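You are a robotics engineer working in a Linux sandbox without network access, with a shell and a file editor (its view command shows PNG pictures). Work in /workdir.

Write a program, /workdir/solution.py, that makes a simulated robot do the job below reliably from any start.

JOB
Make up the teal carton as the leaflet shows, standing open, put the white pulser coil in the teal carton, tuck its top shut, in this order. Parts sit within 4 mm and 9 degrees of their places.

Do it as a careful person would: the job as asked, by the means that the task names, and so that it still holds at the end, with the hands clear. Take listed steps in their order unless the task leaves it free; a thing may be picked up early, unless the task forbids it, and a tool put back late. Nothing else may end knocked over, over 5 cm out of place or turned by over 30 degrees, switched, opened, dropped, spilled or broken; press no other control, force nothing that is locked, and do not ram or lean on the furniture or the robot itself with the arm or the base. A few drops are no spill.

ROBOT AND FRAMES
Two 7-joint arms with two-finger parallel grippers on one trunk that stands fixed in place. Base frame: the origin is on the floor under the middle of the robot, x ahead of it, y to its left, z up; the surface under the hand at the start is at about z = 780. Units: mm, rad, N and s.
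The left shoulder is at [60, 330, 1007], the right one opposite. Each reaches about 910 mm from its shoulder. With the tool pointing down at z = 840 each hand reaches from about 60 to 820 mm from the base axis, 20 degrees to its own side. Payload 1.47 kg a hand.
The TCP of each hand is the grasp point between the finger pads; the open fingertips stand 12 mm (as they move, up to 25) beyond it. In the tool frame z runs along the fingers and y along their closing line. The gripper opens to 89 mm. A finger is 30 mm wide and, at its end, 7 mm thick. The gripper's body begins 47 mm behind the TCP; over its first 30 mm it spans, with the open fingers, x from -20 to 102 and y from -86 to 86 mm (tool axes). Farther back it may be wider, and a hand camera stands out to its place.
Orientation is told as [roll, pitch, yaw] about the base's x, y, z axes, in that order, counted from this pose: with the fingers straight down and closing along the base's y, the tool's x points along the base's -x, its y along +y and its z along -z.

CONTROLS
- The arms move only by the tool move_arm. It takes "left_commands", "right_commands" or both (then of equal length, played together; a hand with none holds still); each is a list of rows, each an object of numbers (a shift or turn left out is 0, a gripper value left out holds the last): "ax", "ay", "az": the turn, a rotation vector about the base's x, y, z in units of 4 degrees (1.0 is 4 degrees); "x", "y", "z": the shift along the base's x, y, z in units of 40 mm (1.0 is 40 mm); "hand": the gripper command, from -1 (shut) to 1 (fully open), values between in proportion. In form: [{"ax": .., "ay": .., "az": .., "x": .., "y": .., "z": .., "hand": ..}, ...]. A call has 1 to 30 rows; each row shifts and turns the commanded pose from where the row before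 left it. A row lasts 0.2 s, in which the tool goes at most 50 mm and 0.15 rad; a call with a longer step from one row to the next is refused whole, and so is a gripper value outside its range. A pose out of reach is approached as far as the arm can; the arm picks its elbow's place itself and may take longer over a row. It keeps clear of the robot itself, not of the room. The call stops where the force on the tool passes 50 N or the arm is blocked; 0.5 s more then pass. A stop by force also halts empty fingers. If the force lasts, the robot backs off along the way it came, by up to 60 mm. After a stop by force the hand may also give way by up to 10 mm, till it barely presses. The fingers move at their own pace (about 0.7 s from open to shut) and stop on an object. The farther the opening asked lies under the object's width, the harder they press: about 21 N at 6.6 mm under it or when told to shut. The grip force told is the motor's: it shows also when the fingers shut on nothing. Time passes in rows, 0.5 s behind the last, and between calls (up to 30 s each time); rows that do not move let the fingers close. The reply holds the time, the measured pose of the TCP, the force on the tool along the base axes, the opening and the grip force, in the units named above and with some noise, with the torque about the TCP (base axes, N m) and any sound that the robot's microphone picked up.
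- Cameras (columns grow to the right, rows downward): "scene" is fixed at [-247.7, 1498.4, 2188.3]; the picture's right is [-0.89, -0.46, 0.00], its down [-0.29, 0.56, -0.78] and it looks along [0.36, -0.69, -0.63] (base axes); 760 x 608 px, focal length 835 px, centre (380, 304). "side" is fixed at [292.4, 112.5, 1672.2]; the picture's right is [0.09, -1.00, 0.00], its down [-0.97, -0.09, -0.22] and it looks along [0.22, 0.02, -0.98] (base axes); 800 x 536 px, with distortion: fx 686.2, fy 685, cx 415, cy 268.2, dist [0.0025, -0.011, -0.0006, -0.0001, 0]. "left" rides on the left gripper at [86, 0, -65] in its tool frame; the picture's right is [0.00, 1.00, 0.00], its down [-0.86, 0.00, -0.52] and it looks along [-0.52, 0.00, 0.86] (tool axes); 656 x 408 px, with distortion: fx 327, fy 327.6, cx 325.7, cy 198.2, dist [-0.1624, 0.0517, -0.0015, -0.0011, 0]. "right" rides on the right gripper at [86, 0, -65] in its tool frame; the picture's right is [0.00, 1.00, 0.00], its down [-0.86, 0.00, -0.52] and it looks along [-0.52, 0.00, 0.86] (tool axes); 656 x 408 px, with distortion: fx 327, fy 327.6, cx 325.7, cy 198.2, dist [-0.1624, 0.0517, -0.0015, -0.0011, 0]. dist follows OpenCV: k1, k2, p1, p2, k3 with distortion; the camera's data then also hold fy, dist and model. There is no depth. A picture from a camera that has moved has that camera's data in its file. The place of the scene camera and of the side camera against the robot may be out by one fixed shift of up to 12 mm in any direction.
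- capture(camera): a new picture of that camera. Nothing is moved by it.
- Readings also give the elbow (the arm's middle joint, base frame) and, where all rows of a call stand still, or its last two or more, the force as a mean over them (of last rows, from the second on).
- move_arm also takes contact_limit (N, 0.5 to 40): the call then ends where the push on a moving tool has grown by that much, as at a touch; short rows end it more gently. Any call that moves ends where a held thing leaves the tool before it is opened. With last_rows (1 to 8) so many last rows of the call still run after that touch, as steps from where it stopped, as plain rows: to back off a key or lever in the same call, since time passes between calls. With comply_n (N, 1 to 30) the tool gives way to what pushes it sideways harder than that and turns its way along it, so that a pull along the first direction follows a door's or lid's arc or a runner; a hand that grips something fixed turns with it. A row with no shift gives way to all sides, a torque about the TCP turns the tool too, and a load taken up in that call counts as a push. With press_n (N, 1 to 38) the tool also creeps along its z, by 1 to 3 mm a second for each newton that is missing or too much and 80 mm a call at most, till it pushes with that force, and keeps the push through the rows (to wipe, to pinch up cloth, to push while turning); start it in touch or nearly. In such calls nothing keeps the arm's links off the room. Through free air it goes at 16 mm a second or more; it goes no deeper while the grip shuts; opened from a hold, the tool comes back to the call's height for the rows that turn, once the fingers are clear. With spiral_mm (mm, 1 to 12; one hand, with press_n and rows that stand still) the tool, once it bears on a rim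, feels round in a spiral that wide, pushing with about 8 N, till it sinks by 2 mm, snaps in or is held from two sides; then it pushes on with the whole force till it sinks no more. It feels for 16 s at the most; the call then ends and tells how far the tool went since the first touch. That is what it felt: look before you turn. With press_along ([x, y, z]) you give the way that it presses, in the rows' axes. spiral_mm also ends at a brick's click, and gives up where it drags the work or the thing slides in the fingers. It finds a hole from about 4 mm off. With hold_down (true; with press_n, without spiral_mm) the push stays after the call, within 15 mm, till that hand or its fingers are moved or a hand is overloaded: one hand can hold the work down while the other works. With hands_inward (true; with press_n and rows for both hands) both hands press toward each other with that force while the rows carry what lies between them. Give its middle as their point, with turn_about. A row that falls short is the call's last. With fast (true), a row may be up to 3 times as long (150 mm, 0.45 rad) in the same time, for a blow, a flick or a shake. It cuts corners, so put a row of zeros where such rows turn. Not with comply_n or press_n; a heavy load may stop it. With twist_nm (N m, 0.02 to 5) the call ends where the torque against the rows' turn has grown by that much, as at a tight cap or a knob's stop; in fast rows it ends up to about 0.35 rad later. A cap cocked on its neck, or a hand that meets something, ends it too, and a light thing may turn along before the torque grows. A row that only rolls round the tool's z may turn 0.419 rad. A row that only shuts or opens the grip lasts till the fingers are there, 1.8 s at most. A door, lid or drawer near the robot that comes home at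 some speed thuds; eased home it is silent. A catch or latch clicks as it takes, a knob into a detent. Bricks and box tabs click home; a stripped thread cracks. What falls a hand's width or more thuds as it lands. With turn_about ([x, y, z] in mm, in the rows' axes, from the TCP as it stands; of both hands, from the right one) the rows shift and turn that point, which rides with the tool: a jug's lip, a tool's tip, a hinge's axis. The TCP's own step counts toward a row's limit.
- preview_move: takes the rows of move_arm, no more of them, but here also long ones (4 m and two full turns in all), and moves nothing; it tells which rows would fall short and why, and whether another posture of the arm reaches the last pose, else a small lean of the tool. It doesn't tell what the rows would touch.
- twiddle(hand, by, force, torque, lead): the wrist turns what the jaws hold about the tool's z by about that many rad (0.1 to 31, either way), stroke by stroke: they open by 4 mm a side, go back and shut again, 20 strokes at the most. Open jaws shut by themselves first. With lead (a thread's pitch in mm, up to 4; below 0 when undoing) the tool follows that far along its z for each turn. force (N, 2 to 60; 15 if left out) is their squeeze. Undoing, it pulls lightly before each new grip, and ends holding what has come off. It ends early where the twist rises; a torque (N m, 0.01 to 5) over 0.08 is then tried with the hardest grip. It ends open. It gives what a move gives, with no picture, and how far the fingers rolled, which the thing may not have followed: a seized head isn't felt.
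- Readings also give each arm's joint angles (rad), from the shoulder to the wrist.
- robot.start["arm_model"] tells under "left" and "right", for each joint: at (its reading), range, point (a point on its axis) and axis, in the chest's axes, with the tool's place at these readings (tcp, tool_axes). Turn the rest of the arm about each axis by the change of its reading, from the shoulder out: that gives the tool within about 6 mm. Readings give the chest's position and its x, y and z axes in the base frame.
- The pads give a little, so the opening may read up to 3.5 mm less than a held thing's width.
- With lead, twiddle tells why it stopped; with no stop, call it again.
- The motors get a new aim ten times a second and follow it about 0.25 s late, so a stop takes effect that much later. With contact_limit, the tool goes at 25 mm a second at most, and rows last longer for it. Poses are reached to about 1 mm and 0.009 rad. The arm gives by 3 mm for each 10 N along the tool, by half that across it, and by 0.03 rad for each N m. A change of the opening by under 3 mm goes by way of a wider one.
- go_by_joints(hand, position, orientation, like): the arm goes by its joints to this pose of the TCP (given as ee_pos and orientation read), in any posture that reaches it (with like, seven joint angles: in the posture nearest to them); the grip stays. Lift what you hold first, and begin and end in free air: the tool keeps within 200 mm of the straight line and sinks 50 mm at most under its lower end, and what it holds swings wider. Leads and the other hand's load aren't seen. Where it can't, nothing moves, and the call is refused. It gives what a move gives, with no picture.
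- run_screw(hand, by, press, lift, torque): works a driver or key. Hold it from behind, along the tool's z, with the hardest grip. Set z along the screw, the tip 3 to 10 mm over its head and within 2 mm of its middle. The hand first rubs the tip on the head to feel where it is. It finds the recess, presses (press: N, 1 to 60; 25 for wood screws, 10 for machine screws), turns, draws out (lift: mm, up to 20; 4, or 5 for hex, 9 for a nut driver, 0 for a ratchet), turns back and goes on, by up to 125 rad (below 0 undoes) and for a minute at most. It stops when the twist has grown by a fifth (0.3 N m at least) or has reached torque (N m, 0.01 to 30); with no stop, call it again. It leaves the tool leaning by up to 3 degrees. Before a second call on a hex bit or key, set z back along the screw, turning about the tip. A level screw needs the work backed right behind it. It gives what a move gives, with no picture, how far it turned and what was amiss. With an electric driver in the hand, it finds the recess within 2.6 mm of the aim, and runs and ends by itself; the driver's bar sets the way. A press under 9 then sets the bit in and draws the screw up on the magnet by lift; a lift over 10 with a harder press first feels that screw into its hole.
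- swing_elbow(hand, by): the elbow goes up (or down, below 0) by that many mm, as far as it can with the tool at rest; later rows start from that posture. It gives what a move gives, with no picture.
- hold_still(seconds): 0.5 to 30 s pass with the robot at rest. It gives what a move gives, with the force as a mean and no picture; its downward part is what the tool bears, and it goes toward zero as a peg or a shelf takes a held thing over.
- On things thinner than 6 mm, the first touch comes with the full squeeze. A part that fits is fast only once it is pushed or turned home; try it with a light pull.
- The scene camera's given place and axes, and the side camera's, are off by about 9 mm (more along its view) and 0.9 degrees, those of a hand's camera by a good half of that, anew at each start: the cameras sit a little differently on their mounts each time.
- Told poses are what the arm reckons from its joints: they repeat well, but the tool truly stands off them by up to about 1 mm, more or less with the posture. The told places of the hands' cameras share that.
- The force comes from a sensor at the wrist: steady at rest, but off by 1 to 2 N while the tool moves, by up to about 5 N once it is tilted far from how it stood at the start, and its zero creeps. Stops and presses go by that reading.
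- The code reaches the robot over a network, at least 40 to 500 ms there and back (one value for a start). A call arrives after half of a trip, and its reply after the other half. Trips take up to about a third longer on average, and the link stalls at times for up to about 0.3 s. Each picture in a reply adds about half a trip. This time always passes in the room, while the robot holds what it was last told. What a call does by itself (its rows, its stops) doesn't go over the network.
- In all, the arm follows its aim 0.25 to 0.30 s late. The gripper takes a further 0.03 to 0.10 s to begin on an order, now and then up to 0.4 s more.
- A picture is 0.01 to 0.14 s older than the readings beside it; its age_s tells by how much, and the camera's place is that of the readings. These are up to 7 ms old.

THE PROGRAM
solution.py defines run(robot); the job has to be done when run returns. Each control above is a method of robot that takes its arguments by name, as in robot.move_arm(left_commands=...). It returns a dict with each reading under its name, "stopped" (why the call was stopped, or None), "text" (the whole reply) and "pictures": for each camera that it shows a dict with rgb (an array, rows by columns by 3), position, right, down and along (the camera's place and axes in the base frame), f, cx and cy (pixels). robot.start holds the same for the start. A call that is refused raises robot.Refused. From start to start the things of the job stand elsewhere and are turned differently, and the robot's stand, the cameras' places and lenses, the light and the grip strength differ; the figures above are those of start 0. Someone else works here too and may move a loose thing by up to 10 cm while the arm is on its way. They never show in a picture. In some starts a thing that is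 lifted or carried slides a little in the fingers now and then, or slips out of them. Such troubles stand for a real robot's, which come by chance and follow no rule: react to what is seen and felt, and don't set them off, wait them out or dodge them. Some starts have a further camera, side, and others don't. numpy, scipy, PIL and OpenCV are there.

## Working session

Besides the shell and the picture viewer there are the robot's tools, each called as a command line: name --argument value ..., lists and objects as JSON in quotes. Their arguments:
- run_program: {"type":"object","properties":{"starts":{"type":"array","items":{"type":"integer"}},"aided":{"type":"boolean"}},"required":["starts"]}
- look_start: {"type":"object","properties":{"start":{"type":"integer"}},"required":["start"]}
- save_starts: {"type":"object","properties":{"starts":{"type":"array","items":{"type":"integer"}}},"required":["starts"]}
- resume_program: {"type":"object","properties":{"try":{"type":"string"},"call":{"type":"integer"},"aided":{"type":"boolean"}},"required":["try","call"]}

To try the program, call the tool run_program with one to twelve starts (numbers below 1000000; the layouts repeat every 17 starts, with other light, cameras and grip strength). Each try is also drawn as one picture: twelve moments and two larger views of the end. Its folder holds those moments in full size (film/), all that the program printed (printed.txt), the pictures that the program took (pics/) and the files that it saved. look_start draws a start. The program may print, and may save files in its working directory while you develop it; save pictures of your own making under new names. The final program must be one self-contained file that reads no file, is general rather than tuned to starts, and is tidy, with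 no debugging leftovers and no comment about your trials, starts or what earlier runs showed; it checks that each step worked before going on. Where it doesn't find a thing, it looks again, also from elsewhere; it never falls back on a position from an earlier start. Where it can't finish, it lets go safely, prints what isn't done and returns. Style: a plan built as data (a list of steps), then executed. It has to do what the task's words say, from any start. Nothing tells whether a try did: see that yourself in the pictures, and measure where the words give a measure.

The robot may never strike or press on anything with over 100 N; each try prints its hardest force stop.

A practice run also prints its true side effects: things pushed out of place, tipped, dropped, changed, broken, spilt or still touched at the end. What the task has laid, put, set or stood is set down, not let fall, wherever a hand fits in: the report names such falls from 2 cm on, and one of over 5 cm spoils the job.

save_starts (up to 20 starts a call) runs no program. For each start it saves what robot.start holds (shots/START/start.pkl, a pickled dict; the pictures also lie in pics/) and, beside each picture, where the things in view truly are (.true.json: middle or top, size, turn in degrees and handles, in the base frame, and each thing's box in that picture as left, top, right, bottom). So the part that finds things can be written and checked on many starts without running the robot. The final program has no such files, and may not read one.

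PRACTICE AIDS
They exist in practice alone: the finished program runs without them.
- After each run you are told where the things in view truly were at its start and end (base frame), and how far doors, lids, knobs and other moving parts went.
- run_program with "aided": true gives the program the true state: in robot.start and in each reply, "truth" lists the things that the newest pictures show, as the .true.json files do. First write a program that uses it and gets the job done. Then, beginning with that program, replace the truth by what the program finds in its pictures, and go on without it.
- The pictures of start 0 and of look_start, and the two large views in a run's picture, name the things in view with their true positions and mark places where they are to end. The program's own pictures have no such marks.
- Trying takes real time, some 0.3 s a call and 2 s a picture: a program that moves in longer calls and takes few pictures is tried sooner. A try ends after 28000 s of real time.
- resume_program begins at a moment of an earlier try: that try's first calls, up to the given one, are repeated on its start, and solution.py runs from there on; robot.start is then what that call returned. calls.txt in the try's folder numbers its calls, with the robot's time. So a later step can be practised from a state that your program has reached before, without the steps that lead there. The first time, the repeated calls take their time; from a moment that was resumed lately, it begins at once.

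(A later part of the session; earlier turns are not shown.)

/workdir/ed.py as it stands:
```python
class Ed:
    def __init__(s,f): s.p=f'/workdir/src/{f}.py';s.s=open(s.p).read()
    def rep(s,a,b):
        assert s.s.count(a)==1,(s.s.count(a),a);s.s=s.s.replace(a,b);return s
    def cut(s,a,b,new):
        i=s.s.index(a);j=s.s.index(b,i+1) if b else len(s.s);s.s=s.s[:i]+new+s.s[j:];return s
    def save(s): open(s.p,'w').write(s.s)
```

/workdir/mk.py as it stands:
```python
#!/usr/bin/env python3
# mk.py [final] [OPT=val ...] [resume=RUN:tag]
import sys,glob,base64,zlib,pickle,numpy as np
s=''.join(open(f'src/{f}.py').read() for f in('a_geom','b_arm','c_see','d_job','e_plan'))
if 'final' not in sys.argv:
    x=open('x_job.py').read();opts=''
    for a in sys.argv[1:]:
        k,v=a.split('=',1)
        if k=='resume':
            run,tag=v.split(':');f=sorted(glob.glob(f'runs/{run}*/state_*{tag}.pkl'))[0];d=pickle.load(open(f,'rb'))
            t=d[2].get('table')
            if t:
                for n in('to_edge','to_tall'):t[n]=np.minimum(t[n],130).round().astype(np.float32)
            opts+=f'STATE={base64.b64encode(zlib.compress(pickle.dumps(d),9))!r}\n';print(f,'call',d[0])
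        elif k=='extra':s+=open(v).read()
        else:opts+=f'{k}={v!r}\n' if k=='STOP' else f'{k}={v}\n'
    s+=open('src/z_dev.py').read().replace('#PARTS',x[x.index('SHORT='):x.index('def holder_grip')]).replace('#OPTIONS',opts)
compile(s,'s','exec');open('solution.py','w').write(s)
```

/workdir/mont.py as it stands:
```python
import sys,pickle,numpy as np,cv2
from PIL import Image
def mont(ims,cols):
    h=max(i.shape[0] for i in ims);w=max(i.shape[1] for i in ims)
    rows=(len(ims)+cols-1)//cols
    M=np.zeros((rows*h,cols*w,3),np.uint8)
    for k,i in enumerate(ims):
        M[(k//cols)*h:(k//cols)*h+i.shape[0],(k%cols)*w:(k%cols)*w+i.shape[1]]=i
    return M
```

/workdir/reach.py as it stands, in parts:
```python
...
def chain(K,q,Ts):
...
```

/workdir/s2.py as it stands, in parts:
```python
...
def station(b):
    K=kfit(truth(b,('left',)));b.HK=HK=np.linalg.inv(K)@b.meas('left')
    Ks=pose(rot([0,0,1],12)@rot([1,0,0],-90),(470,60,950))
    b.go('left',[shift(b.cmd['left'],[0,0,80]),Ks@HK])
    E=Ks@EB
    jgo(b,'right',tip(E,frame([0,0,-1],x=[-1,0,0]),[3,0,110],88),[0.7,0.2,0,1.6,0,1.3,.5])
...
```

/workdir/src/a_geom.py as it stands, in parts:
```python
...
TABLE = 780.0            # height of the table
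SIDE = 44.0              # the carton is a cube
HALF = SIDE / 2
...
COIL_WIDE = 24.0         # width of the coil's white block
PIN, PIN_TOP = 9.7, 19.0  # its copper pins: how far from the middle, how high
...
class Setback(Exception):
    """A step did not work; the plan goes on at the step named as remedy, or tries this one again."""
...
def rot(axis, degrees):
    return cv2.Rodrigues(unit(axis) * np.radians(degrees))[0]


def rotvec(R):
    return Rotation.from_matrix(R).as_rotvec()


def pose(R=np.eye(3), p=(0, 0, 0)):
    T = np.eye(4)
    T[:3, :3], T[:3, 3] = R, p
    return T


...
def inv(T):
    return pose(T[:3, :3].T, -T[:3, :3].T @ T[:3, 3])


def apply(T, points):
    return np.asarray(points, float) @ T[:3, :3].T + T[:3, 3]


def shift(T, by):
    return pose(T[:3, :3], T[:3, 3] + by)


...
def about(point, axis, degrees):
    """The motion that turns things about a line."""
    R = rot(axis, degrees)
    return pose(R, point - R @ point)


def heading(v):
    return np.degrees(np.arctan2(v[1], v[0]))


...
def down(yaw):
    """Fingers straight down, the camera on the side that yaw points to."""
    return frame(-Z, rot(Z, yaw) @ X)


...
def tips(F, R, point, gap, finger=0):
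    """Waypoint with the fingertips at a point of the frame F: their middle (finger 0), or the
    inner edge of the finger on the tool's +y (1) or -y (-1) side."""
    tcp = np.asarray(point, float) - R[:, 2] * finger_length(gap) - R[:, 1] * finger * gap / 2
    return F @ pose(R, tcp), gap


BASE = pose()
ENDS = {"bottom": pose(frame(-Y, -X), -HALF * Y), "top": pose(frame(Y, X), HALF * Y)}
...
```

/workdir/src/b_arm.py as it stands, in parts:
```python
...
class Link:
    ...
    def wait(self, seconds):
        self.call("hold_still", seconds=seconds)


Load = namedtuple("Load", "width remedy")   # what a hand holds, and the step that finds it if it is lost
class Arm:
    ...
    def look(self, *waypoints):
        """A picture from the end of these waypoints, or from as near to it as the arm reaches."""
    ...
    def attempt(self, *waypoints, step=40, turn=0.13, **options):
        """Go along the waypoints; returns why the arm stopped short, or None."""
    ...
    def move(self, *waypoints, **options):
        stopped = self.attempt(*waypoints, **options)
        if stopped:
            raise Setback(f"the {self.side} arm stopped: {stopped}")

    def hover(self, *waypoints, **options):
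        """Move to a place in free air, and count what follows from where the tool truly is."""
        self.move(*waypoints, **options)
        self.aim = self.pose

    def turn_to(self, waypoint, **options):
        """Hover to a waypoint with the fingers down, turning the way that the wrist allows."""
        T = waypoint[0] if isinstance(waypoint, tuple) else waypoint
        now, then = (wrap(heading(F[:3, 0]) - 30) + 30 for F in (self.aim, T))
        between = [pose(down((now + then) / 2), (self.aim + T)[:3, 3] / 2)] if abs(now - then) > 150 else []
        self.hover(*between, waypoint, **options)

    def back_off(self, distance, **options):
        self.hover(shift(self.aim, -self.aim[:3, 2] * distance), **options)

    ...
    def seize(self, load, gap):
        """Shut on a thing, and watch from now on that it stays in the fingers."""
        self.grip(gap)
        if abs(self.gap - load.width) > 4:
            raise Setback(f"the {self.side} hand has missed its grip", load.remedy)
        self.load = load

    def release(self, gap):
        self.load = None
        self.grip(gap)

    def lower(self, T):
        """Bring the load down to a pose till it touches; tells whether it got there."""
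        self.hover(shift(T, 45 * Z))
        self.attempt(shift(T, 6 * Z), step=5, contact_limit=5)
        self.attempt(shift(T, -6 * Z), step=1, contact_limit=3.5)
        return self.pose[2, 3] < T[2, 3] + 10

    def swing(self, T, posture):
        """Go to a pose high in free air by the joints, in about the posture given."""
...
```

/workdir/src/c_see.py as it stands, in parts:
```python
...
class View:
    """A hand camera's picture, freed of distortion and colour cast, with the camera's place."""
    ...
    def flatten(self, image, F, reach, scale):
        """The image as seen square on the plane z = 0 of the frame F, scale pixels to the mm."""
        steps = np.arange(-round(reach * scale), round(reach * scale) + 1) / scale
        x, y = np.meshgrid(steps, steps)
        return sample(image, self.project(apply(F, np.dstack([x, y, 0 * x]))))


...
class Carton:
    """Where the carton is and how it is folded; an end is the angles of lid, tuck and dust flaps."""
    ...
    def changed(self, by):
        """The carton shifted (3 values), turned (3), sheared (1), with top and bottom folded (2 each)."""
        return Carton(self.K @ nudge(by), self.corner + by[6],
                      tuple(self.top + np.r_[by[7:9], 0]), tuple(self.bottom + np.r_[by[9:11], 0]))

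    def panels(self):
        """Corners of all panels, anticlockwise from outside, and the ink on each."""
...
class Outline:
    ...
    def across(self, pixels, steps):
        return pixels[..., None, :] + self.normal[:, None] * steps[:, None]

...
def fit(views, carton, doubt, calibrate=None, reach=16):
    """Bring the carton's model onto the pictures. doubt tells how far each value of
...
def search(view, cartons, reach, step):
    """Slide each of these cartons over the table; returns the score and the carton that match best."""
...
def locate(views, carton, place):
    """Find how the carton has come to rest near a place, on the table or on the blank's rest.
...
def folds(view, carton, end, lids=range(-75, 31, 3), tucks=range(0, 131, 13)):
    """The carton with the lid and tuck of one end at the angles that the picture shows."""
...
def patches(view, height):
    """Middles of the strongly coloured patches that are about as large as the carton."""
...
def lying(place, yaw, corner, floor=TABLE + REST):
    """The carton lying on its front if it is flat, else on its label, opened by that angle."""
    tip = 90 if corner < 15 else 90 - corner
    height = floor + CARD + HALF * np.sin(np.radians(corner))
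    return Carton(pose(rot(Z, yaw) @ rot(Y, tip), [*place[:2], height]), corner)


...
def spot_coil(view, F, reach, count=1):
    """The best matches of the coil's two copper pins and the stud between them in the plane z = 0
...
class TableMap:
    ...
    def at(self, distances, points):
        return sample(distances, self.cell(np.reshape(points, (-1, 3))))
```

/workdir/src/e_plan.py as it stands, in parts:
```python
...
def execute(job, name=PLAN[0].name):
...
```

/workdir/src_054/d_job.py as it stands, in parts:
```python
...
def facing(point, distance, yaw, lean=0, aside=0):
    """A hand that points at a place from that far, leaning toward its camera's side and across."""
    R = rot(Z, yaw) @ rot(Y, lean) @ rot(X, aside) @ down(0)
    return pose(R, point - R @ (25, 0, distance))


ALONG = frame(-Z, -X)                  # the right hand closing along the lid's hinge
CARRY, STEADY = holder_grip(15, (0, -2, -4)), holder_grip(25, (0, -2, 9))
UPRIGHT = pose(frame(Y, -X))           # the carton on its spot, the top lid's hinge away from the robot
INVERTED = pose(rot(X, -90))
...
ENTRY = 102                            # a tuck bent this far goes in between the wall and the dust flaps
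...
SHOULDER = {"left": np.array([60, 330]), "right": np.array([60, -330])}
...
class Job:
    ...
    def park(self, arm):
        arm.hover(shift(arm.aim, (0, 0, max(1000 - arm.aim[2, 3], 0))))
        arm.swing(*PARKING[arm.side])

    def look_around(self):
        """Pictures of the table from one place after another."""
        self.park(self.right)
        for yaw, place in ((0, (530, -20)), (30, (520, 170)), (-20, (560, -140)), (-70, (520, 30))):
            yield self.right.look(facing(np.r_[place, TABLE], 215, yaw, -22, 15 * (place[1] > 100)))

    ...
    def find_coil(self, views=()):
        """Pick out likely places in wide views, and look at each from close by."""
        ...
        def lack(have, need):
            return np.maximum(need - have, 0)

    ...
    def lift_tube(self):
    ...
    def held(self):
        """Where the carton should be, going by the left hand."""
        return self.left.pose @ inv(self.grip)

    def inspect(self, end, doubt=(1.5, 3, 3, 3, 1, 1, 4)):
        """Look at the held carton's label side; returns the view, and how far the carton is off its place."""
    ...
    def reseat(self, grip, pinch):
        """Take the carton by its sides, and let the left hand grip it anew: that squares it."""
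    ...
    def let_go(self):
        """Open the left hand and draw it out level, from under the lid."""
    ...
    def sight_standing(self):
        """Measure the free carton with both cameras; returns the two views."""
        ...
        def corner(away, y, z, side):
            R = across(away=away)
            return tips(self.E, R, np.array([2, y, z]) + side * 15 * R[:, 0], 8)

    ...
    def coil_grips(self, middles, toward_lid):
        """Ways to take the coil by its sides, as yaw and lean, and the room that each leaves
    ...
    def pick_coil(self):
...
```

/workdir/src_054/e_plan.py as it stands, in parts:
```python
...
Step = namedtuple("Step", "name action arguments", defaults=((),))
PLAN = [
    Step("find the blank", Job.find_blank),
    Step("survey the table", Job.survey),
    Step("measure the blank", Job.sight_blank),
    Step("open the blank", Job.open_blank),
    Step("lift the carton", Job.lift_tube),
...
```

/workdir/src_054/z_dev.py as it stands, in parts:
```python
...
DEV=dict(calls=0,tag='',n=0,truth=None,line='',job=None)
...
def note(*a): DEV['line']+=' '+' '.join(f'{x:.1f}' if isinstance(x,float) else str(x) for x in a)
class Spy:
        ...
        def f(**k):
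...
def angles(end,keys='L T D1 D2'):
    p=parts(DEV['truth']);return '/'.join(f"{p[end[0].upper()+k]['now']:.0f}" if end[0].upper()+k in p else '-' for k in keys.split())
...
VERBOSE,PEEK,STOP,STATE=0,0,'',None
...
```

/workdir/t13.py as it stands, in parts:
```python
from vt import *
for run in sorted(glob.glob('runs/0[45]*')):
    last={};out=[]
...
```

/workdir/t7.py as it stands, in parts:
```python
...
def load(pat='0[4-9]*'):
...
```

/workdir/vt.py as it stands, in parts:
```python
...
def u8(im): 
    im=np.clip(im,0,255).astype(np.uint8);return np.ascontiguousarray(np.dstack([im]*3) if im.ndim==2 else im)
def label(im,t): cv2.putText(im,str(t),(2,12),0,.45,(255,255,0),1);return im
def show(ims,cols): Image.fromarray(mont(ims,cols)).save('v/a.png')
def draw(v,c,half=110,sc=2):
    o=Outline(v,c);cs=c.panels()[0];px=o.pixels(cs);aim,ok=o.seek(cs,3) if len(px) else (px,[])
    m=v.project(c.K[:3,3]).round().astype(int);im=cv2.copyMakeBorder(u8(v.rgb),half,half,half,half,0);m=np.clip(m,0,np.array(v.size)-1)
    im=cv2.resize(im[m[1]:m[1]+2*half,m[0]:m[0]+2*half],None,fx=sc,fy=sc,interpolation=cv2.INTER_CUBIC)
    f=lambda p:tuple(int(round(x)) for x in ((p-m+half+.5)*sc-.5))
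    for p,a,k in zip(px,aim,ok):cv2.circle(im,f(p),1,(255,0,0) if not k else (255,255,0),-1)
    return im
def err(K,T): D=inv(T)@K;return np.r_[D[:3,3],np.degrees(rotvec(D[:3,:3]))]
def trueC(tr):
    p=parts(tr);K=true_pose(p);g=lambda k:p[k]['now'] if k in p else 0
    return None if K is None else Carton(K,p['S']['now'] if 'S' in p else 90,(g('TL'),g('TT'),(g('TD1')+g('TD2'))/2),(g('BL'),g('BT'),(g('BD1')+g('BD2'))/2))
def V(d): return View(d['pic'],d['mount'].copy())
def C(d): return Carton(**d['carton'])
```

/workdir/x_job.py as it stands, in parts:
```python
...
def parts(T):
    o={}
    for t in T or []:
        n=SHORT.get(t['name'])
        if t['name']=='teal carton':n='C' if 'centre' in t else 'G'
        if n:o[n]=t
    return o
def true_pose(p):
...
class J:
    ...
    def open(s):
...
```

View /workdir/v/a.png

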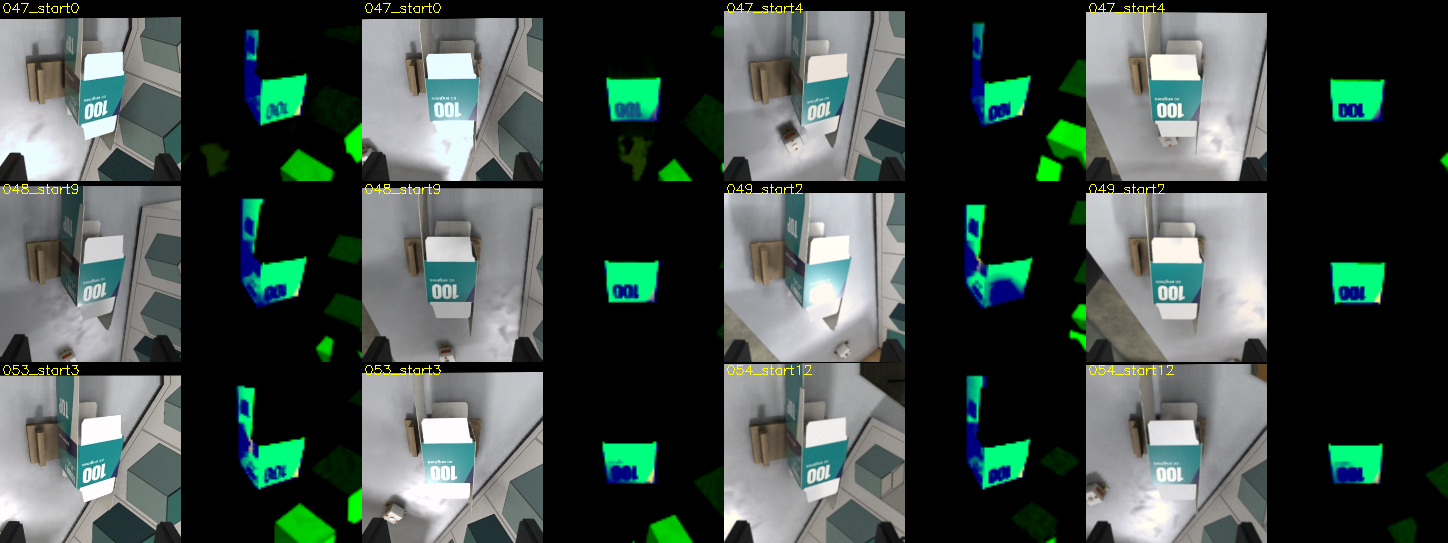

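```bash
cd /workdir && cat > p3.py <<'E'
from ed import Ed
d=Ed('d_job')
d.rep('''PARKING = {''','''CARTON, COIL = Load(SIDE, "find the carton"), Load(COIL_WIDE, "find the coil")
SIDELONG = (-0.34, -0.29, -0.17, 2.5, 1.03, 1.47, -2.24)   # the left arm with its hand level
PARKING = {''')
d.rep('''        self.views = [View(robot.start["pictures"][arm.side], arm.mount)
                      for arm in (self.right, self.left) if arm.side in robot.start["pictures"]]
''','''        self.views = [View(robot.start["pictures"][arm.side], arm.mount)
                      for arm in (self.right, self.left) if arm.side in robot.start["pictures"]]
''')
d.rep('''        self.lean = 0                  # of the hand that holds the coil
''','''        self.coil_grip = None          # the right TCP where it took the coil, and its lean
        self.packed = False            # whether the coil is in the carton
''')
d.cut('    def look_around(','    # ------------------------------------------------------------ finding','''    def look_around(self, *likely):
        """Pictures of the table from one place after another, those of the likely places first."""
        self.park(self.right)
        self.park(self.left)
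        for yaw, place in chain(((0, place[:2]) for place in likely), LOOKOUTS):
            yield self.right.look(facing(np.r_[place, TABLE], 215, yaw, -22, 15 * (place[1] > 100)))

    def set_down(self, arm, T):
        """Put a hand's load on the table with the TCP at T, and take the hand away."""
        arm.lower(T)
        arm.release(arm.load.width + 18)
        arm.back_off(85, step=15)

''')
d.rep('''CARTON, COIL = ''','''LOOKOUTS = ((0, (530, -20)), (30, (520, 170)), (-20, (560, -140)), (-70, (520, 30)))
CARTON, COIL = ''')
d.rep('''        for view in chain(self.views, self.look_around()):
''','''        for view in chain(() if self.carton else self.views, self.look_around()):
''')
d.rep('''            self.views = []
            self.park(arm)
''','''            self.park(arm)
''')
d.rep('''        self.park(arm)
        views = self.views[:1]''','''        views = self.views[:1]''')
d.cut('    def find_coil(','        for view in chain(views, self.look','''    def find_coil(self, views=(), likely=(), skip=()):
        """Pick out likely places in wide views, and look at each from close by."""
        arm, seen = self.right, list(skip)
        rest = apply(self.rest, [(x, 0, PIN_TOP) for x in (-25, 0, 25)])
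''').rep('chain(views, self.look_around()):','chain(views, self.look_around(*likely)):')
d.rep('''    def choose_spot(self):''','''    def recover_coil(self):
        """Look for a lost coil in the carton, then under the hand, then all over the table."""
        under = self.right.aim[:3, 3]
        self.right.hover(shift(self.right.aim, max(TABLE + 150 - under[2], 0) * Z))
        if self.sight_contents():
            return "steady the carton"
        self.find_coil(likely=[under], skip=[self.carton.K[:3, 3]])
        return "pick up the coil"

    def find_carton(self):
        """Find a carton that was dropped or moved, and see how it has come to rest."""
        arm, table, seen = self.right, self.table, []
        last = self.left.aim[:3, 3] if self.carton.K[2, 3] > TABLE + 60 else self.carton.K[:3, 3]
        for view in self.look_around(last):
            for place in sorted(patches(view, TABLE + HALF), key=lambda place: np.linalg.norm(place - last)):
                clear = min(table.at(distances, place)[0] for distances in (table.to_edge, table.to_tall))
                if clear < 3 or any(np.linalg.norm(place - other) < 35 for other in seen):
                    continue
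                seen.append(place)
                toward, views = heading(place[:2] - SHOULDER["right"]), []
                for turn, lean in ((-125, 15), (0, -5), (110, 15)):
                    arm.turn_to(facing(place, 170, toward + turn, lean), strict=False)
                    views.append(arm.look())
                carton, likeness = locate(views, self.carton, place)
                if likeness > 0.4:
                    return self.take_up(carton)
        raise Setback("the carton is not in sight")

    def take_up(self, carton):
        """Bring the hands to a carton that was found again; tells how to go on with it."""
        self.carton = carton
        if carton.upright:
            return "restand the carton"
        if self.packed:
            raise Setback("the carton has fallen over with the coil in it")
        self.park(self.right)
        self.left.turn_to((pose(down(heading(carton.K[:3, 1])), carton.K[:3, 3] + 150 * Z), 76))
        return "lift the carton"

    def choose_spot(self):''')
d.rep('''                self.views = []
                raise Setback("the flat carton has moved"''','''                raise Setback("the flat carton has moved"''')
d.cut('    def lift_tube(','    @property','''    def lift_carton(self):
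        """Take the lying carton by its upright walls and bring it to the station, bottom up."""
        arm, believed = self.left, self.carton
        place, yaw = believed.K[:3, 3], heading(believed.K[:3, 1])
        views = [arm.look((facing(place, 95, yaw, 10, aside), 76)) for aside in (-28, 0)]
        self.carton, share = refit(views, believed)
        if share < 0.45 or abs(self.carton.corner - 90) > 40:
            flat = share < 0.45 and self.carton.bottom[0] < 80 or self.carton.corner < 50
            raise Setback("the carton does not lie open", "find the blank" if flat else "find the carton")
        quarter = self.carton.quarter
        grip = shift(CARRY, quarter % 2 * 10 * Y)
        place = self.carton.K[:3, 3]
        T = pose(rot(Z, heading(self.carton.K[:3, 1]) - 90), place) @ grip
        arm.move(shift(T, 25 * Z), T, step=15)
        self.take_hold(pose(rot(Y, 90 * quarter)) @ grip if quarter else CARRY)
        arm.move(shift(T, 40 * Z), step=10)
        arm.turn_to(pose(self.station[:3, :3], place + 70 * Z) @ grip)
        arm.hover(self.station @ INVERTED @ CARRY)

    # ------------------------------------------------------------ the carton in the left hand

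    def take_hold(self, grip):
        self.left.seize(CARTON, 38)
        self.grip = grip

''')
d.rep('''            raise Setback("the carton is not seen in the left hand")''','''            raise Setback("the carton is not seen in the left hand")''')
d.cut('    def reseat(','    def roll(','''    def reseat(self, grip, pinch):
        """Take the carton by its sides, and let the left hand grip it anew: that squares it.
        If the left hand is to come from another side, it makes room for the turn."""
        left, right, end = self.left, self.right, ENDS["bottom"]
        K, T, turning = self.held, left.pose, self.grip[:3, 2] @ grip[:3, 2] < 0.7
        E = K @ pose(p=apply(inv(K), self.carton.K[:3, 3]) * (0, 1, 1)) @ end
        right.turn_to(tips(E, ALONG, (0, 0, 75), 60))
        right.move(tips(E, ALONG, (0, 0, 30), 60), tips(E, ALONG, (0, 0, -8.5), SIDE)[0], step=15)
        right.grip(pinch)
        left.release(66 if turning else 54)
        try:
            goal = tips(T @ inv(grip) @ end, ALONG, (0, 0, -8.5), SIDE)[0]
            if turning:
                left.back_off(55, step=15)
                right.turn_to(goal, strict=False)
                left.move(T, step=10)
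            right.attempt(goal, step=3, turn=0.05)
            self.take_hold(grip)
        finally:
            right.grip(58)
            right.back_off(85, step=20)

    def square(self):
        if self.grip is not CARRY:
            self.carton = replace(self.carton, K=self.held)
            self.reseat(CARRY, 42)
        self.right.hover(tips(self.held @ ENDS["bottom"], across(away=20), (0, 60, 120), 60))
        self.inspect("bottom", (1.5, 5, 5, 6, 1, 1, 10))
        self.reseat(CARRY, 43)
        self.carton = replace(self.carton, corner=90)
        _, off, turn = self.inspect("bottom")
        if abs(self.carton.corner - 90) > 2.5 or abs(off).max() > 4 or abs(turn).max() > 4:
            raise Setback("the carton is not square in the hand")

''')
d.cut('    def stand(','    def let_go','''    # ------------------------------------------------------------ the carton on its spot

    @property
    def standing(self):
        return shift(self.spot, (HALF + 1) * Z) @ UPRIGHT

    def stand(self):
        left, right = self.left, self.right
        right.hover(shift(right.aim, (0, -90, 20)))
        if not left.lower(self.standing @ self.grip):
            left.hover(shift(left.aim, 90 * Z))
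            self.coil = shift(self.spot, PIN_TOP * Z)   # nothing else is loose on the table
            self.choose_spot()
            raise Setback("something is in the way of the carton")
        self.carton = replace(self.carton, K=self.standing)
        self.let_go()
        try:
            self.sight_standing()
        finally:
            left.hover(shift(left.aim, self.spot[:3, :3] @ (0, 110, 110)))

    def restand(self):
        """Carry the standing carton to its spot by its top, and hold it there; lift it if the top is not creased yet."""
        arm, E = self.right, self.carton.K @ ENDS["top"]
        arm.turn_to(tips(E, ALONG, (0, 0, 75), 66))
        arm.move(tips(E, ALONG, (0, 0, 30), 66), tips(E, ALONG, (0, 0, -8.5), SIDE)[0], step=15)
        arm.seize(CARTON, 38)
        T = tips(self.standing @ ENDS["top"], ALONG, (0, 0, -8.5), SIDE)[0]
        arm.hover(shift(arm.aim, 45 * Z), step=15)
        arm.turn_to(shift(T, 45 * Z))
        self.set_down(arm, T)
        self.carton = replace(self.carton, K=self.standing)
        self.steady()
        if self.packed:
            return "fold the top dust flaps"
        if self.carton.top[0] > -50:
            arm.hover(shift(arm.aim, (0, -120, 150)))
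            self.left.hover(shift(self.left.aim, 45 * Z), self.station @ UPRIGHT @ STEADY)
            self.inspect("top")
        return "crease the top tuck"

''')
d.rep('''        left.load = 0
        left.grip(62)
''','''        left.release(62)
''')
d.cut('    def sight_standing(','        T = self.carton.K @ STEADY','''    def sight_standing(self):
        """Measure the free carton with both cameras."""
        K = self.carton.K
        T = K @ STEADY
        if self.left.aim[2, 2] < -0.9:
            self.left.swing(shift(T, 240 * K[:3, 2] + 200 * Z), SIDELONG)
        views = [self.left.look(shift(T, 30 * Z - 135 * T[:3, 2])),
                 self.right.look(tips(K @ ENDS["top"], across(away=10), (0, 10, 75), self.right.opening))]
        carton, share = fit(views, self.carton, (4, 1, 4, 0.5, 5, 0.5))
        off = inv(self.standing) @ carton.K
        if share < 0.5 or np.linalg.norm(off[:3, 3]) > 12 or np.degrees(np.linalg.norm(rotvec(off[:3, :3]))) > 12:
            raise Setback("the carton does not stand where it was put", "find the carton")
        self.carton = carton

    def steady(self):
        left = self.left
        self.sight_standing()
''')
d.rep('''    def pinch_flaps(''','''    def widen(self):
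        """Bend the weak top dust flap outward, so that the coil's foot gets past it."""
        arm = self.right
        arm.hover(tips(self.E, across(), (2, 0, 60), 6.5))
        arm.move(tips(self.E, across(), (2, 0, 12), 6.5), step=12)
        arm.move(tips(self.E, across(), (2, 15.5, 12), 6.5), step=4)
        self.link.wait(1)
        arm.hover(tips(self.E, across(), (2, 8, 14), 6.5), tips(self.E, across(), (2, 8, 65), 16), step=12)
        self.carton = replace(self.carton, top=(*self.carton.top[:2], -25))

    def pinch_flaps(''')
d.rep('''corner(0, 28, 45, 1), step=20''','''corner(0, 38, 45, 1), step=20''').rep('''arm.move(corner(0, 28, 14, 1), step=10)''','''arm.move(corner(0, 38, 14, 1), corner(0, 28, 14, 1), step=6)''')
d.rep('''        self.carton = folds(view, self.carton, end, range(90, -91, -4), (0, 70, ENTRY))
''','''        upright = min(getattr(self.carton, end)[0], 0)   # till it leans over, only its blank inside shows
        self.carton = folds(view, self.carton, end, [*range(90, 17, -4), upright], (0, 70, ENTRY))
''')
d.cut('    def pick_coil(','        for height, slack','''    def pick_coil(self):
        if self.packed:
            return "steady the carton"
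        arm = self.right
        arm.hover(shift(arm.aim, 25 * Z))
        ways, rooms = self.coil_grips(self.carton.K[None, :3, 3], -self.carton.K[:3, 0])
        if rooms.max() < 0:
            self.choose_spot()
            if np.linalg.norm((self.standing - self.carton.K)[:3, 3]) > 15:
                raise Setback("the coil lies too near the carton", "restand the carton")
        yaw, lean = ways[rooms.argmax()]
        R = rot(Z, yaw) @ rot(Y, lean) @ down(0)
        floor = self.coil[:3, 3] - PIN_TOP * Z
        arm.turn_to(tips(BASE, R, floor + 110 * Z, 40))
''')
d.rep('''                arm.hover(shift(arm.aim, 90 * Z))
                self.turn_to(0, pose(down(0), arm.aim[:3, 3] + 40 * Z))
                self.find_coil()
                raise Setback("the coil has been moved")
''','''                raise Setback("the coil has been moved", "find the coil")
''').rep('''                arm.hover(shift(arm.aim, 70 * Z))
                raise Setback("the coil is not between''','''                raise Setback("the coil is not between''')
d.cut('        arm.grip(14)',None,'''        arm.seize(COIL, 14)
        self.coil_grip = arm.aim, lean
        arm.hover(shift(arm.aim, 30 * Z), shift(arm.aim, 85 * Z))

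    def put_coil_back(self):
        arm, T = self.right, self.coil_grip[0]
        arm.turn_to(shift(T, 85 * Z))
        self.set_down(arm, T)

    def put_coil(self):
        """Lower the coil along the flap that was bent outward, and let it go as deep as the fingers fit in."""
        arm, R = self.right, across(away=self.coil_grip[1])

        def over(y, z):
            return tips(self.carton.K @ ENDS["top"], R, (0, y, z), COIL_WIDE)[0]

        arm.turn_to(over(4, 76 - SIDE + 23))
        carton, share = fit([arm.look()], self.carton, (2, 0.3, 2, 0.2, 2, 0.2), reach=10)
        if share < 0.3:
            self.put_coil_back()
            raise Setback("the carton does not stand where it was put", "find the carton")
        arm.hover(over(4, 34), step=15)
        arm.attempt(over(4, 22), over(0.5, 16), over(0.5, -4.5), step=4, contact_limit=3)
        arm.release(COIL_WIDE + 4)
        arm.hover(shift(arm.aim, 25 * Z), shift(arm.aim, 70 * Z), step=8)
        if not self.sight_contents():
            raise Setback("the coil is not seen in the carton", "find the coil")

    def sight_contents(self):
        """Tells whether the coil stands in the carton."""
        arm, E = self.right, self.carton.K @ ENDS["top"]
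        arm.turn_to(tips(E, across(), (0, -58, 62), arm.opening))
        score, F = spot_coil(arm.look(), pose(p=[*E[:2, 3], TABLE + PIN_TOP + 2]), 12)[0]
        self.packed = score > 0.08
        if self.packed:
            self.coil = F
        return self.packed

    # ------------------------------------------------------------ ending

    def finish(self):
        self.let_go()
        self.sight_standing()
        self.right.hover(shift(self.right.aim, 60 * Z))

    def clear_hands(self):
        """After a setback, lift the right hand clear, and the left one if it has come out empty."""
        with suppress(Setback):
            self.right.attempt(shift(self.right.pose, 70 * Z), step=15)
            if not self.left.load:
                self.left.grip(max(self.left.opening, 62))
                self.left.attempt(shift(self.left.pose, -50 * self.left.pose[:3, 2]), step=15)

    def give_up(self):
        """Set down what the hands hold, and take them away."""
        left, right = self.left, self.right
        with suppress(Setback):
            if right.load is COIL:
                self.put_coil_back()
            elif right.load:
                self.set_down(right, tips(self.standing @ ENDS["top"], ALONG, (0, 0, -8.5), SIDE)[0])
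            self.park(right)
        with suppress(Setback):
            if left.load and self.held[2, 1] > 0.5:
                self.stand()
            elif left.load:
                self.set_down(left, shift(self.spot, (HALF + 1) * Z) @ CARRY)
''')
d.rep('over(4, 76 - SIDE + 23)','over(4, 55)')
d.save()
Ed('a_geom').rep('from dataclasses','from contextlib import suppress\nfrom dataclasses').save()
b=Ed('b_arm')
b.cut('''        stopped = self.attempt(*waypoints)
        if stopped not in''','''        return View(''','''        if waypoints:
            self.hover(*waypoints, strict=False)
''').rep('''    def move(self, *waypoints, **options):
        stopped = self.attempt(*waypoints, **options)
        if stopped:
''','''    def move(self, *waypoints, strict=True, **options):
        """Go along the waypoints; unless strict, as near to them as the arm reaches."""
        stopped = self.attempt(*waypoints, **options)
        if stopped and (strict or stopped != self.SHORT):
''').save()
c=Ed('c_see')
c.rep('''class Imprint:''','''def refit(views, carton):
    """Fit a lying carton that may have slid, turned or sheared a good deal."""
    shut, fits = carton.bottom[0] > 80, []
    for shear in (0,) if shut else (0, -20, -40, 20):
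        roll = -shear * (carton.quarter % 2 == 0)
        guesses = [replace(carton, K=about(carton.K[:3, 3], Z, turn) @ carton.K).changed([0, 0, 0, 0, -roll, 0, shear, 0, 0, 0, 0])
                   for turn in (-16, -8, 0, 8, 16)]
        fits.append(fit(views, search(views[0], guesses, 30, 3)[1], (5, 5, 3, 2, 10, 5, 12 * (not shut), 6, 0, 6)))
    return max(fits, key=lambda found: found[1])


class Imprint:''').save()
E
python3 p3.py && cat > t15.py <<'E'
from vt import *
ims=[]
for run in sorted(glob.glob('runs/0[45]*')):
    ds=[pickle.load(open(f,'rb')) for f in sorted(glob.glob(run+'/d_*_lift_*.pkl'))[:2]]
    if len(ds)<2:continue
    vs=[V(d) for d in ds];c0=C(ds[0]);T=trueC(ds[0]['truth']);t=time.time()
    c,q=refit(vs,c0)
    print(run[5:],round(q,2),err(c.K,T.K).round().astype(int),round(c.corner),round(T.corner),c.quarter,round(time.time()-t,1),end=' | ')
print();c=lying((0,0),0,70);print(c.K[:3,:3].round(2).tolist(),lying((0,0),0,90).changed([0,0,0,0,20,0,-20,0,0,0,0]).K[:3,:3].round(2).tolist())
E
python3 t15.py
```

```text
044_start1 0.91 [2 0 1 0 0 0] 89 90 0 0.5 | 047_start0 0.82 [-1 -1 -1  0  0  0] 93 93 0 0.4 | 047_start4 0.85 [-1  0  0  0  0  0] 97 98 0 0.4 | 047_start7 0.92 [ 0 -1 -1  0  0  0] 88 89 0 0.4 | 047_start9 0.77 [0 0 0 1 0 0] 96 97 0 0.4 | 048_start0 0.82 [0 0 0 1 0 0] 93 94 0 0.4 | 048_start4 0.9 [-1  0  0  0  0  0] 93 93 0 0.4 | 048_start7 0.89 [ 0 -2 -1 -1  1  0] 89 91 0 0.4 | 048_start9 0.94 [0 0 0 1 0 0] 90 90 0 0.5 | 049_start2 0.87 [1 0 0 0 0 0] 87 88 0 0.4 | 049_start5 0.75 [-1 -1  0  1  0  0] 94 94 0 0.4 | 049_start7 0.89 [ 1 -2 -1 -1  1  0] 87 89 0 0.4 | 049_start9 0.91 [0 0 0 0 0 0] 88 89 0 0.5 | 053_start0 0.87 [-1 -1  0  0  0  0] 87 87 0 0.5 | 053_start2 0.87 [1 0 0 0 0 1] 88 89 0 0.4 | 053_start3 0.95 [0 1 0 1 0 0] 89 89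 0 0.4 | 053_start5 0.78 [-1 -1 -1  0  0  0] 96 97 0 0.4 | 053_start7 0.93 [ 0 -1 -2  0  1  0] 92 92 0 0.4 | 054_start0 0.6 [-5  0  1  1 12  1] 93 106 0 0.4 | 054_start10 0.83 [-1  0 -1  1  0  0] 85 85 0 0.4 | 054_start12 0.83 [ 0 -1  0  0  0  1] 91 93 0 0.5 | 054_start14 0.9 [ 0  0 -1  1  0  0] 90 91 0 0.4 | 054_start2 0.84 [1 0 0 0 0 0] 88 89 0 0.5 | 
[[0.94, 0.0, 0.34], [0.0, 1.0, 0.0], [-0.34, 0.0, 0.94]] [[0.94, 0.0, 0.34], [0.0, 1.0, 0.0], [-0.34, 0.0, 0.94]]
```

```bash
cd /workdir && cat > p4.py <<'E'
from ed import Ed
d=Ed('d_job')
d.rep('if self.grip is not CARRY:','if self.grip[:3, 2] @ CARRY[:3, 2] < 0.7:').rep('right.load is COIL','right.load == COIL').save()
c=Ed('c_see')
c.cut('''        roll = -shear''','''        fits.append''','''        sheared = carton.changed(np.r_[0, 0, 0, 0, -shear * (carton.quarter % 2 == 0), 0, shear, np.zeros(4)])
        guesses = [replace(sheared, K=about(carton.K[:3, 3], Z, turn) @ sheared.K) for turn in (-16, -8, 0, 8, 16)]
''').save()
e=Ed('e_plan')
e.rep('''def execute(job, name=PLAN[0].name):
    steps = {step.name: step for step in PLAN + REMEDIES}
    names = [step.name for step in PLAN]
    following = dict(zip(names, names[1:]))
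    failures, done, reached = Counter(), set(), name
''','''def execute(job, plan, remedies):
    steps = {step.name: step for step in plan + remedies}
    names = [step.name for step in plan]
    following = dict(zip(names, names[1:]))
    failures, done = Counter(), set()
    name = reached = names[0]
''').rep('execute(Job(robot))','execute(Job(robot), PLAN, REMEDIES)').save()
z=Ed('z_dev')
z.rep("[{k:v for k,v in vars(x).items() if k!='link'} for x in(job.left,job.right)]","[{k:(tuple(v) if k=='load' and v else v) for k,v in vars(x).items() if k!='link'} for x in(job.left,job.right)]")
z.rep("PLAN=[wrap_step(s) for s in PLAN]","if 'hook' in globals():hook()\nPLAN=[wrap_step(s) for s in PLAN];REMEDIES=[wrap_step(s) for s in REMEDIES]")
z.rep("index=0;","plan=PLAN;")
z.rep(";index=[s.name for s in PLAN].index(name)","\n        names=[s.name for s in PLAN];i=names.index(name) if name in names else DONE\n        plan=[Step('resume',lambda job:name)]+[s._replace(action=lambda *a:None) if s.lasting and k<i else s for k,s in enumerate(PLAN)]")
z.rep("vars(a).update(d)","vars(a).update(d);a.load=None if not a.load else CARTON if a.side=='left' else COIL")
z.rep("execute(job,index)","execute(job,plan,REMEDIES)").rep("VERBOSE,PEEK,STOP,STATE=0,0,'',None","VERBOSE,PEEK,STOP,STATE,DONE=0,0,'',None,0")
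z.rep("elif reach!=5 and (q<.55","elif reach!=5 and DEV['tag'] not in('lift_carton','find_carton') and (q<.55")
z.rep("def wrap_step(step):","""def trueC(tr):
    p=parts(tr);K=true_pose(p);g=lambda k:p[k]['now'] if k in p else 0
    return None if K is None else Carton(K,p['S']['now'] if 'S' in p else 90,(g('TL'),g('TT'),(g('TD1')+g('TD2'))/2),(g('BL'),g('BT'),(g('BD1')+g('BD2'))/2))
def judge(name,f):
    def g(*a):
        c,q=f(*a);T=trueC(DEV['truth'])
        if T and (name=='locate' or T.quarter or q<.6 or abs(err(c.K,T.K)).max()>4):note(f"{name} {q:.2f} k{'U' if T.upright else T.quarter} S{T.corner:.0f} tilt{np.degrees(np.arcsin(T.K[2,1])):.0f}",str(err(c.K,T.K).round().astype(int).tolist()).replace(' ',''))
        if name=='locate' and PEEK and T and np.linalg.norm((T.K[:3,3]-a[2])[:2])<60:return replace(c,K=T.K,corner=T.corner),1
        return c,q
    return g
locate,refit=judge('locate',locate),judge('refit',refit)
def wrap_step(step):""")
z.rep("if n=='feel':note(apply(inv(job.carton.K@ENDS[a[0]]),job.E[:3,3])[[0,2]])\n            ","")
z.rep("angles('top'),angles('bottom'))","angles('top'))")
z.save()
E
python3 p4.py && cat > drop1.py <<'E'


def hook():
    global TRIES
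    TRIES=30
    rng=np.random.default_rng(SEED);left=[N]
    def drop(job):
        if not left[0]:raise SystemExit
        left[0]-=1
        a=job.left;job.right.hover(shift(job.right.aim,(0,-120,40)))
        K=job.station@pose(rot(X,-rng.uniform(0,90))@rot(Y,rng.choice([-35,0,35])),(0,0,-rng.uniform(0,90)))
        a.hover(K@CARRY);job.carton=replace(job.carton,K=K);a.release(48);job.link.wait(1)
        raise Setback('dropped','find the carton')
    PLAN.insert([s.name for s in PLAN].index(BEFORE),Step('drop',drop))
E
./mk.py resume=054_start2:square extra=drop1.py PEEK=1 SEED=1 N=7 'BEFORE="crease the bottom tuck"'
```

```text
runs/054_start2/state_0053_square.pkl call 53
```

resume_program --try "054_start2" --call 53 --aided true

```text
start 2: the program ran to its end; ended at 1202 s after 672 calls; force stops 0; side effects: none; picture: runs/055_start2/film.png
truly, at the start (base frame, mm): white pulser coil middle [539.0, -125.0, 790.0], turned 17.0 degrees; teal carton top [524.0, 102.0, 819.0], turned 158.0 degrees; top lid middle [508.0, 179.0, 802.0], turned to 0.0 degrees (shut 90.0, open 0.0); top tuck middle [518.0, 204.0, 802.0], turned to 0.0 degrees (shut 90.0, open 0.0); carton panel middle [491.0, 137.0, 802.0], turned to 6.0 degrees (shut 0.0, open 90.0); side panel middle [491.0, 137.0, 799.0], turned to 6.0 degrees (shut 0.0, open 90.0); bottom label-side dust flap middle [478.0, 108.0, 799.0], turned to -0.0 degrees (shut 90.0, open 0.0); top far-side dust flap middle [543.0, 151.0, 800.0], turned to 0.0 degrees (shut 90.0, open 0.0); back box flap middle [565.0, -244.0, 915.0], turned to -18.0 degrees (shut 90.0, open -18.0); carton panel middle [532.0, 121.0, 800.0], turned to 6.0 degrees (shut 0.0, open 90.0); blank rest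 middle [514.0, 128.0, 789.0], turned -112.0 degrees; left box flap middle [456.0, -330.0, 912.0], turned to -18.0 degrees (shut 90.0, open -18.0); bottom far-side dust flap middle [521.0, 91.0, 799.0], turned to 0.0 degrees (shut 90.0, open 0.0); bottom lid middle [515.0, 80.0, 796.0], turned to -0.0 degrees (shut 90.0, open 0.0); bottom tuck middle [505.0, 54.0, 796.0], turned to -0.0 degrees (shut 90.0, open 0.0); sealed carton middle [495.0, -283.0, 850.0], turned 0.0 degrees
truly, at the end (base frame, mm): teal carton middle [332.0, -58.0, 45.0], turned -96.0 degrees; white pulser coil middle [539.0, -125.0, 790.0], turned 17.0 degrees; teal carton top [312.0, -56.0, 22.0], turned -96.0 degrees; left box flap middle [456.0, -330.0, 912.0], turned to -18.0 degrees (shut 90.0, open -18.0); back box flap middle [565.0, -244.0, 915.0], turned to -18.0 degrees (shut 90.0, open -18.0); sealed carton middle [495.0, -283.0, 850.0], turned 0.0 degrees; sealed carton middle [495.0, -330.0, 850.0], turned 0.0 degrees; front box flap middle [565.0, -416.0, 915.0], turned to -18.0 degrees (shut 90.0, open -18.0); sealed carton middle [495.0, -376.0, 850.0], turned 0.0 degrees; sealed carton middle [542.0, -283.0, 850.0], turned 0.0 degrees; sealed carton middle [495.0, -330.0, 805.0], turned 0.0 degrees; sealed carton middle [588.0, -283.0, 850.0], turned 0.0 degrees; full outer box middle [565.0, -330.0, 830.0], turned 0.0 degrees; right box flap middle [674.0, -330.0, 912.0], turned to -18.0 degrees (shut 90.0, open -18.0); sealed carton middle [635.0, -283.0, 850.0], turned 0.0 degrees; sealed carton middle [635.0, -330.0, 850.0], turned 0.0 degrees
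truly, parts that move: top lid turns from 90 (shut) to 0 (open) degrees: 0 at the start, 0 to 25.1 on the way, 10 at the end; top tuck turns from 90 (shut) to 0 (open) degrees: 0 at the start, 0 to 5 on the way, 5 at the end; carton panel turns from 0 (shut) to 90 (open) degrees: 6 at the start, 6 to 6 on the way, 6 at the end; side panel turns from 0 (shut) to 90 (open) degrees: 6 at the start, 6 to 132.1 on the way, 89.6 at the end; bottom label-side dust flap turns from 90 (shut) to 0 (open) degrees: -0 at the start, -0 to 10.6 on the way, 10.5 at the end; top far-side dust flap turns from 90 (shut) to 0 (open) degrees: 0 at the start, -0.9 to 1.5 on the way, 1.3 at the end; back box flap turns from 90 (shut) to -18 (open) degrees: -18 at the start, -18 to -18 on the way, -18 at the end; carton panel turns from 0 (shut) to 90 (open) degrees: 6 at the start, 6 to 6 on the way, 6 at the end
t in sight
471 find_carton: short [ 485.  128. 1040.] -70 [ -1.   0. -21.] [ 0.9  1.   0.4  0.3 -0.7  2.   2.1]
find the carton: the carton is not in sight
488 find_carton: short [ 484.  127. 1039.] -70 [ -1.  -1. -18.] [ 0.9  1.   0.4  0.4 -0.7  2.   2.1]
find the carton: the carton is not in sight
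505 find_carton: short [ 485.  129. 1039.] -70 [ -1.  -1. -19.] [ 0.9  1.   0.5  0.4 -0.7  2.   2.1]
find the carton: the carton is not in sight
522 find_carton: short [ 485.  128. 1040.] -70 [ -1.  -1. -21.] [ 0.9  1.   0.5  0.4 -0.7  2.   2.2]
find the carton: the carton is not in sight
539 find_carton: short [ 485.  127. 1041.] -70 [ -1.  -2. -16.] [ 1.   0.9 -0.   0.5 -0.3  1.9  2.1]
find the carton: the carton is not in sight
556 find_carton: short [ 485.  128. 1040.] -70 [ -1.  -1. -20.] [ 0.9  1.   0.4  0.4 -0.7  2.   2.2]
find the carton: the carton is not in sight
573 find_carton: short [ 484.  127. 1040.] -70 [ -0.  -1. -21.] [ 0.9  1.   0.2  0.4 -0.5  2.   2.1]
find the carton: the carton is not in sight
590 find_carton: short [ 485.  126. 1040.] -70 [ -3.  -0. -15.] [ 0.9  1.   0.4  0.4 -0.7  2.   2.2]
find the carton: the carton is not in sight
607 find_carton: short [ 484.  127. 1039.] -70 [ -0.  -0. -20.] [ 0.9  1.   0.5  0.4 -0.7  2.   2.2]
find the carton: the carton is not in sight
624 find_carton: short [ 484.  128. 1040.] -70 [ -1.  -1. -22.] [ 0.9  1.   0.1  0.4 -0.4  2.   2.1]
find the carton: the carton is not in sight
641 find_carton: short [ 485.  128. 1040.] -70 [ -1.  -0. -20.] [ 0.9  1.   0.4  0.4 -0.7  2.   2.1]
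find the carton: the carton is not in sight
658 find_carton: short [ 484.  129. 1041.] -70 [  0.  -2. -28.] [ 0.9  1.   0.4  0.5 -0.6  2.   2.2]
find the carton: the carton is not in sight
675 find_carton: short [ 485.  127. 1040.] -70 [ -0.  -1. -14.] [ 0.9  1.   0.5  0.4 -0.7  2.   2.2]
find the carton: the carton is not in sight
692 find_carton: short [ 484.  127. 1040.] -70 [ -2.   1. -20.] [ 0.9  1.   0.3  0.3 -0.6  2.   2.1]
find the carton: the carton is not in sight
709 find_carton: short [ 484.  128. 1040.] -70 [ -1.  -2. -22.] [ 0.9  1.   0.4  0.4 -0.7  2.   2.2]
find the carton: the carton is not in sight
Not done: drop, crease the bottom tuck, fold the bottom dust flaps, tuck the bottom shut, turn the carton over, crease the top tuck, lay the top lid back, widen the opening, stand the carton, pick up the coil, put the coil in, steady the carton, fold the top dust flaps, tuck the top shut, let go
calls 725 t 1202
```

```bash
cd /workdir && head -32 runs/055_start2/printed.txt | cut -c1-230; python3 - <<'E'
import pickle,glob,numpy as np
np.set_printoptions(precision=0,suppress=True)
for f in sorted(glob.glob('/workdir/runs/05[34]*/state_*_square.pkl')):
    d=pickle.load(open(f,'rb'))[2];t=d['table'];c=lambda p:t['to_edge'][int((p[1]+450)/2),int((p[0]-100)/2)]
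    print(f[14:25],d['station'][:2,3],round(c(d['station'][:3,3])),d['spot'][:2,3],round(c(d['spot'][:3,3])),d['rest'][:2,3],round(c(d['rest'][:3,3])))
E
```

```text
53 square: q0.98 [0 3 1 0 0 0] q0.97 [ 0  3  0 -1  0  0]
drop: dropped
73 find_carton: locate 0.54 k0 S100 tilt0 [-7,-1,0,28,0,177]
97 square: q0.97 [ 0  3  0 -1  0  0] q0.97 [ 0  3  1 -1  0  0]
drop: dropped
117 find_carton: locate 0.67 k3 S88 tilt-0 [3,-2,-2,0,-1,-2]
132 lift_carton: refit 0.89 k3 S88 tilt-0 [0,-1,0,-1,0,-1]
141 square: q0.98 [ 0  3  0 -2  0  0] q0.93 [ 0  3  1 -2  0  0]
drop: dropped
172 find_carton: locate 0.56 k0 S91 tilt-0 [-1,-1,-2,0,1,-1]
196 square: q0.96 [ 0  3  0 -1  0  0] q0.96 [ 0  3  0 -1  0  0]
drop: dropped
find the carton: the carton is not in sight
233 find_carton: short [ 485.  127. 1040.] -70 [ -1.  -0. -22.] [ 0.9  1.   0.4  0.4 -0.7  2.   2.2]
find the carton: the carton is not in sight
250 find_carton: short [ 485.  128. 1041.] -70 [ -0.  -1. -21.] [ 0.9  1.   0.4  0.4 -0.7  2.   2.2]
find the carton: the carton is not in sight
267 find_carton: short [ 485.  126. 1041.] -70 [ -1.  -0. -21.] [ 0.9  1.   0.4  0.3 -0.7  2.   2.1]
find the carton: the carton is not in sight
284 find_carton: short [ 485.  128. 1040.] -70 [ -1.  -0. -22.] [ 0.9  1.   0.4  0.4 -0.7  2.   2.1]
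find the carton: the carton is not in sight
301 find_carton: short [ 484.  128. 1040.] -70 [ -1.  -1. -20.] [ 0.9  1.   0.4  0.4 -0.7  2.   2.1]
find the carton: the carton is not in sight
318 find_carton: short [ 486.  126. 1039.] -70 [ -1.  -0. -15.] [ 0.9  1.   0.4  0.4 -0.7  2.   2.1]
find the carton: the carton is not in sight
335 find_carton: short [ 486.  127. 1040.] -70 [ -1.   0. -20.] [ 0.9  1.   0.4  0.3 -0.7  2.   2.1]
find the carton: the carton is not in sight
352 find_carton: short [ 485.  127. 1041.] -70 [ -2.   0. -21.] [ 0.9  1.   0.5  0.4 -0.7  2.   2.2]
find the carton: the carton is not in sight
369 find_carton: short [ 484.  128. 1039.] -70 [ -1.  -2. -14.] [ 0.9  1.   0.4  0.4 -0.7  2.   2.1]
find the carton: the carton is not in sight
386 find_carton: short [ 485.  127. 1040.] -70 [ -1.   1. -21.] [ 0.9  1.   0.4  0.3 -0.7  2.   2.1]
053_start0/ [473.  80.] 40 [473. 146.] 40 [578. 207.] 40
053_start2/ [479.  38.] 46 [479.  38.] 46 [513. 129.] 74
053_start3/ [473.  80.] 42 [479. 158.] 48 [559.  84.] 80
053_start5/ [569. -88.] 76 [569. -88.] 76 [525. 104.] 92
053_start7/ [509.  44.] 59 [563.  68.] 90 [481. 126.] 94
054_start0/ [473.  80.] 40 [473. 146.] 40 [578. 207.] 40
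054_start10 [473. -64.] 40 [473. -64.] 40 [536. 188.] 53
054_start12 [ 569. -136.] 70 [ 569. -136.] 70 [549.  76.] 42
054_start2/ [479.  38.] 46 [479.  38.] 46 [513. 130.] 74
```

```bash
cd /workdir && cat > p5.py <<'E'
from ed import Ed
d=Ed('d_job')
d.rep('''            hemmed = 5 * lack(table.at(table.to_edge, places), 40) + 5 * lack(750, reach["left"])
''','''            to_edge = table.at(table.to_edge, places)
            hemmed = 5 * lack(to_edge, 40) + 0.35 * lack(to_edge, 90) + 5 * lack(750, reach["left"])
''').rep('(-70, (520, 30))','(-70, (520, -20))').save()
E
python3 p5.py; cat > t17.py <<'E'
from vt import *
def samples(pat):
    for run in sorted(glob.glob('runs/'+pat)):
        ds=[(int(os.path.basename(f)[2:6]),f) for f in sorted(glob.glob(run+'/d_*_find_carton.pkl'))]
        ds=[(n,pickle.load(open(f,'rb'))) for n,f in ds];i=0
        while i+2<len(ds):
            g=[d for _,d in ds[i:i+3]];T=[trueC(d['truth']) for d in g]
            if all(T) and all(abs(np.linalg.norm(d['right'][:3,3]-t.K[:3,3])-172)<22 for d,t in zip(g,T)):
                yield f'{run[5:8]}:{ds[i][0]}',g,T[1];i+=3
            else:i+=1
if __name__=='__main__':
    ims=[]
    for name,g,T in samples(sys.argv[1]):
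        if len(sys.argv)>2 and name not in sys.argv[2:]:continue
        for d in g:
            v=V(d);i=Imprint(v,T.K[:3,3]);a=v.flatten(v.rgb,i.F,90,1);b=np.dstack([i.navy,i.ink,i.draw(*T.panels())/2])*255
            ims+=[label(u8(a),name),cv2.resize(u8(b),a.shape[:2])]
    show(ims,6)
E
python3 t17.py '055*'
```

```text
(no output)
```

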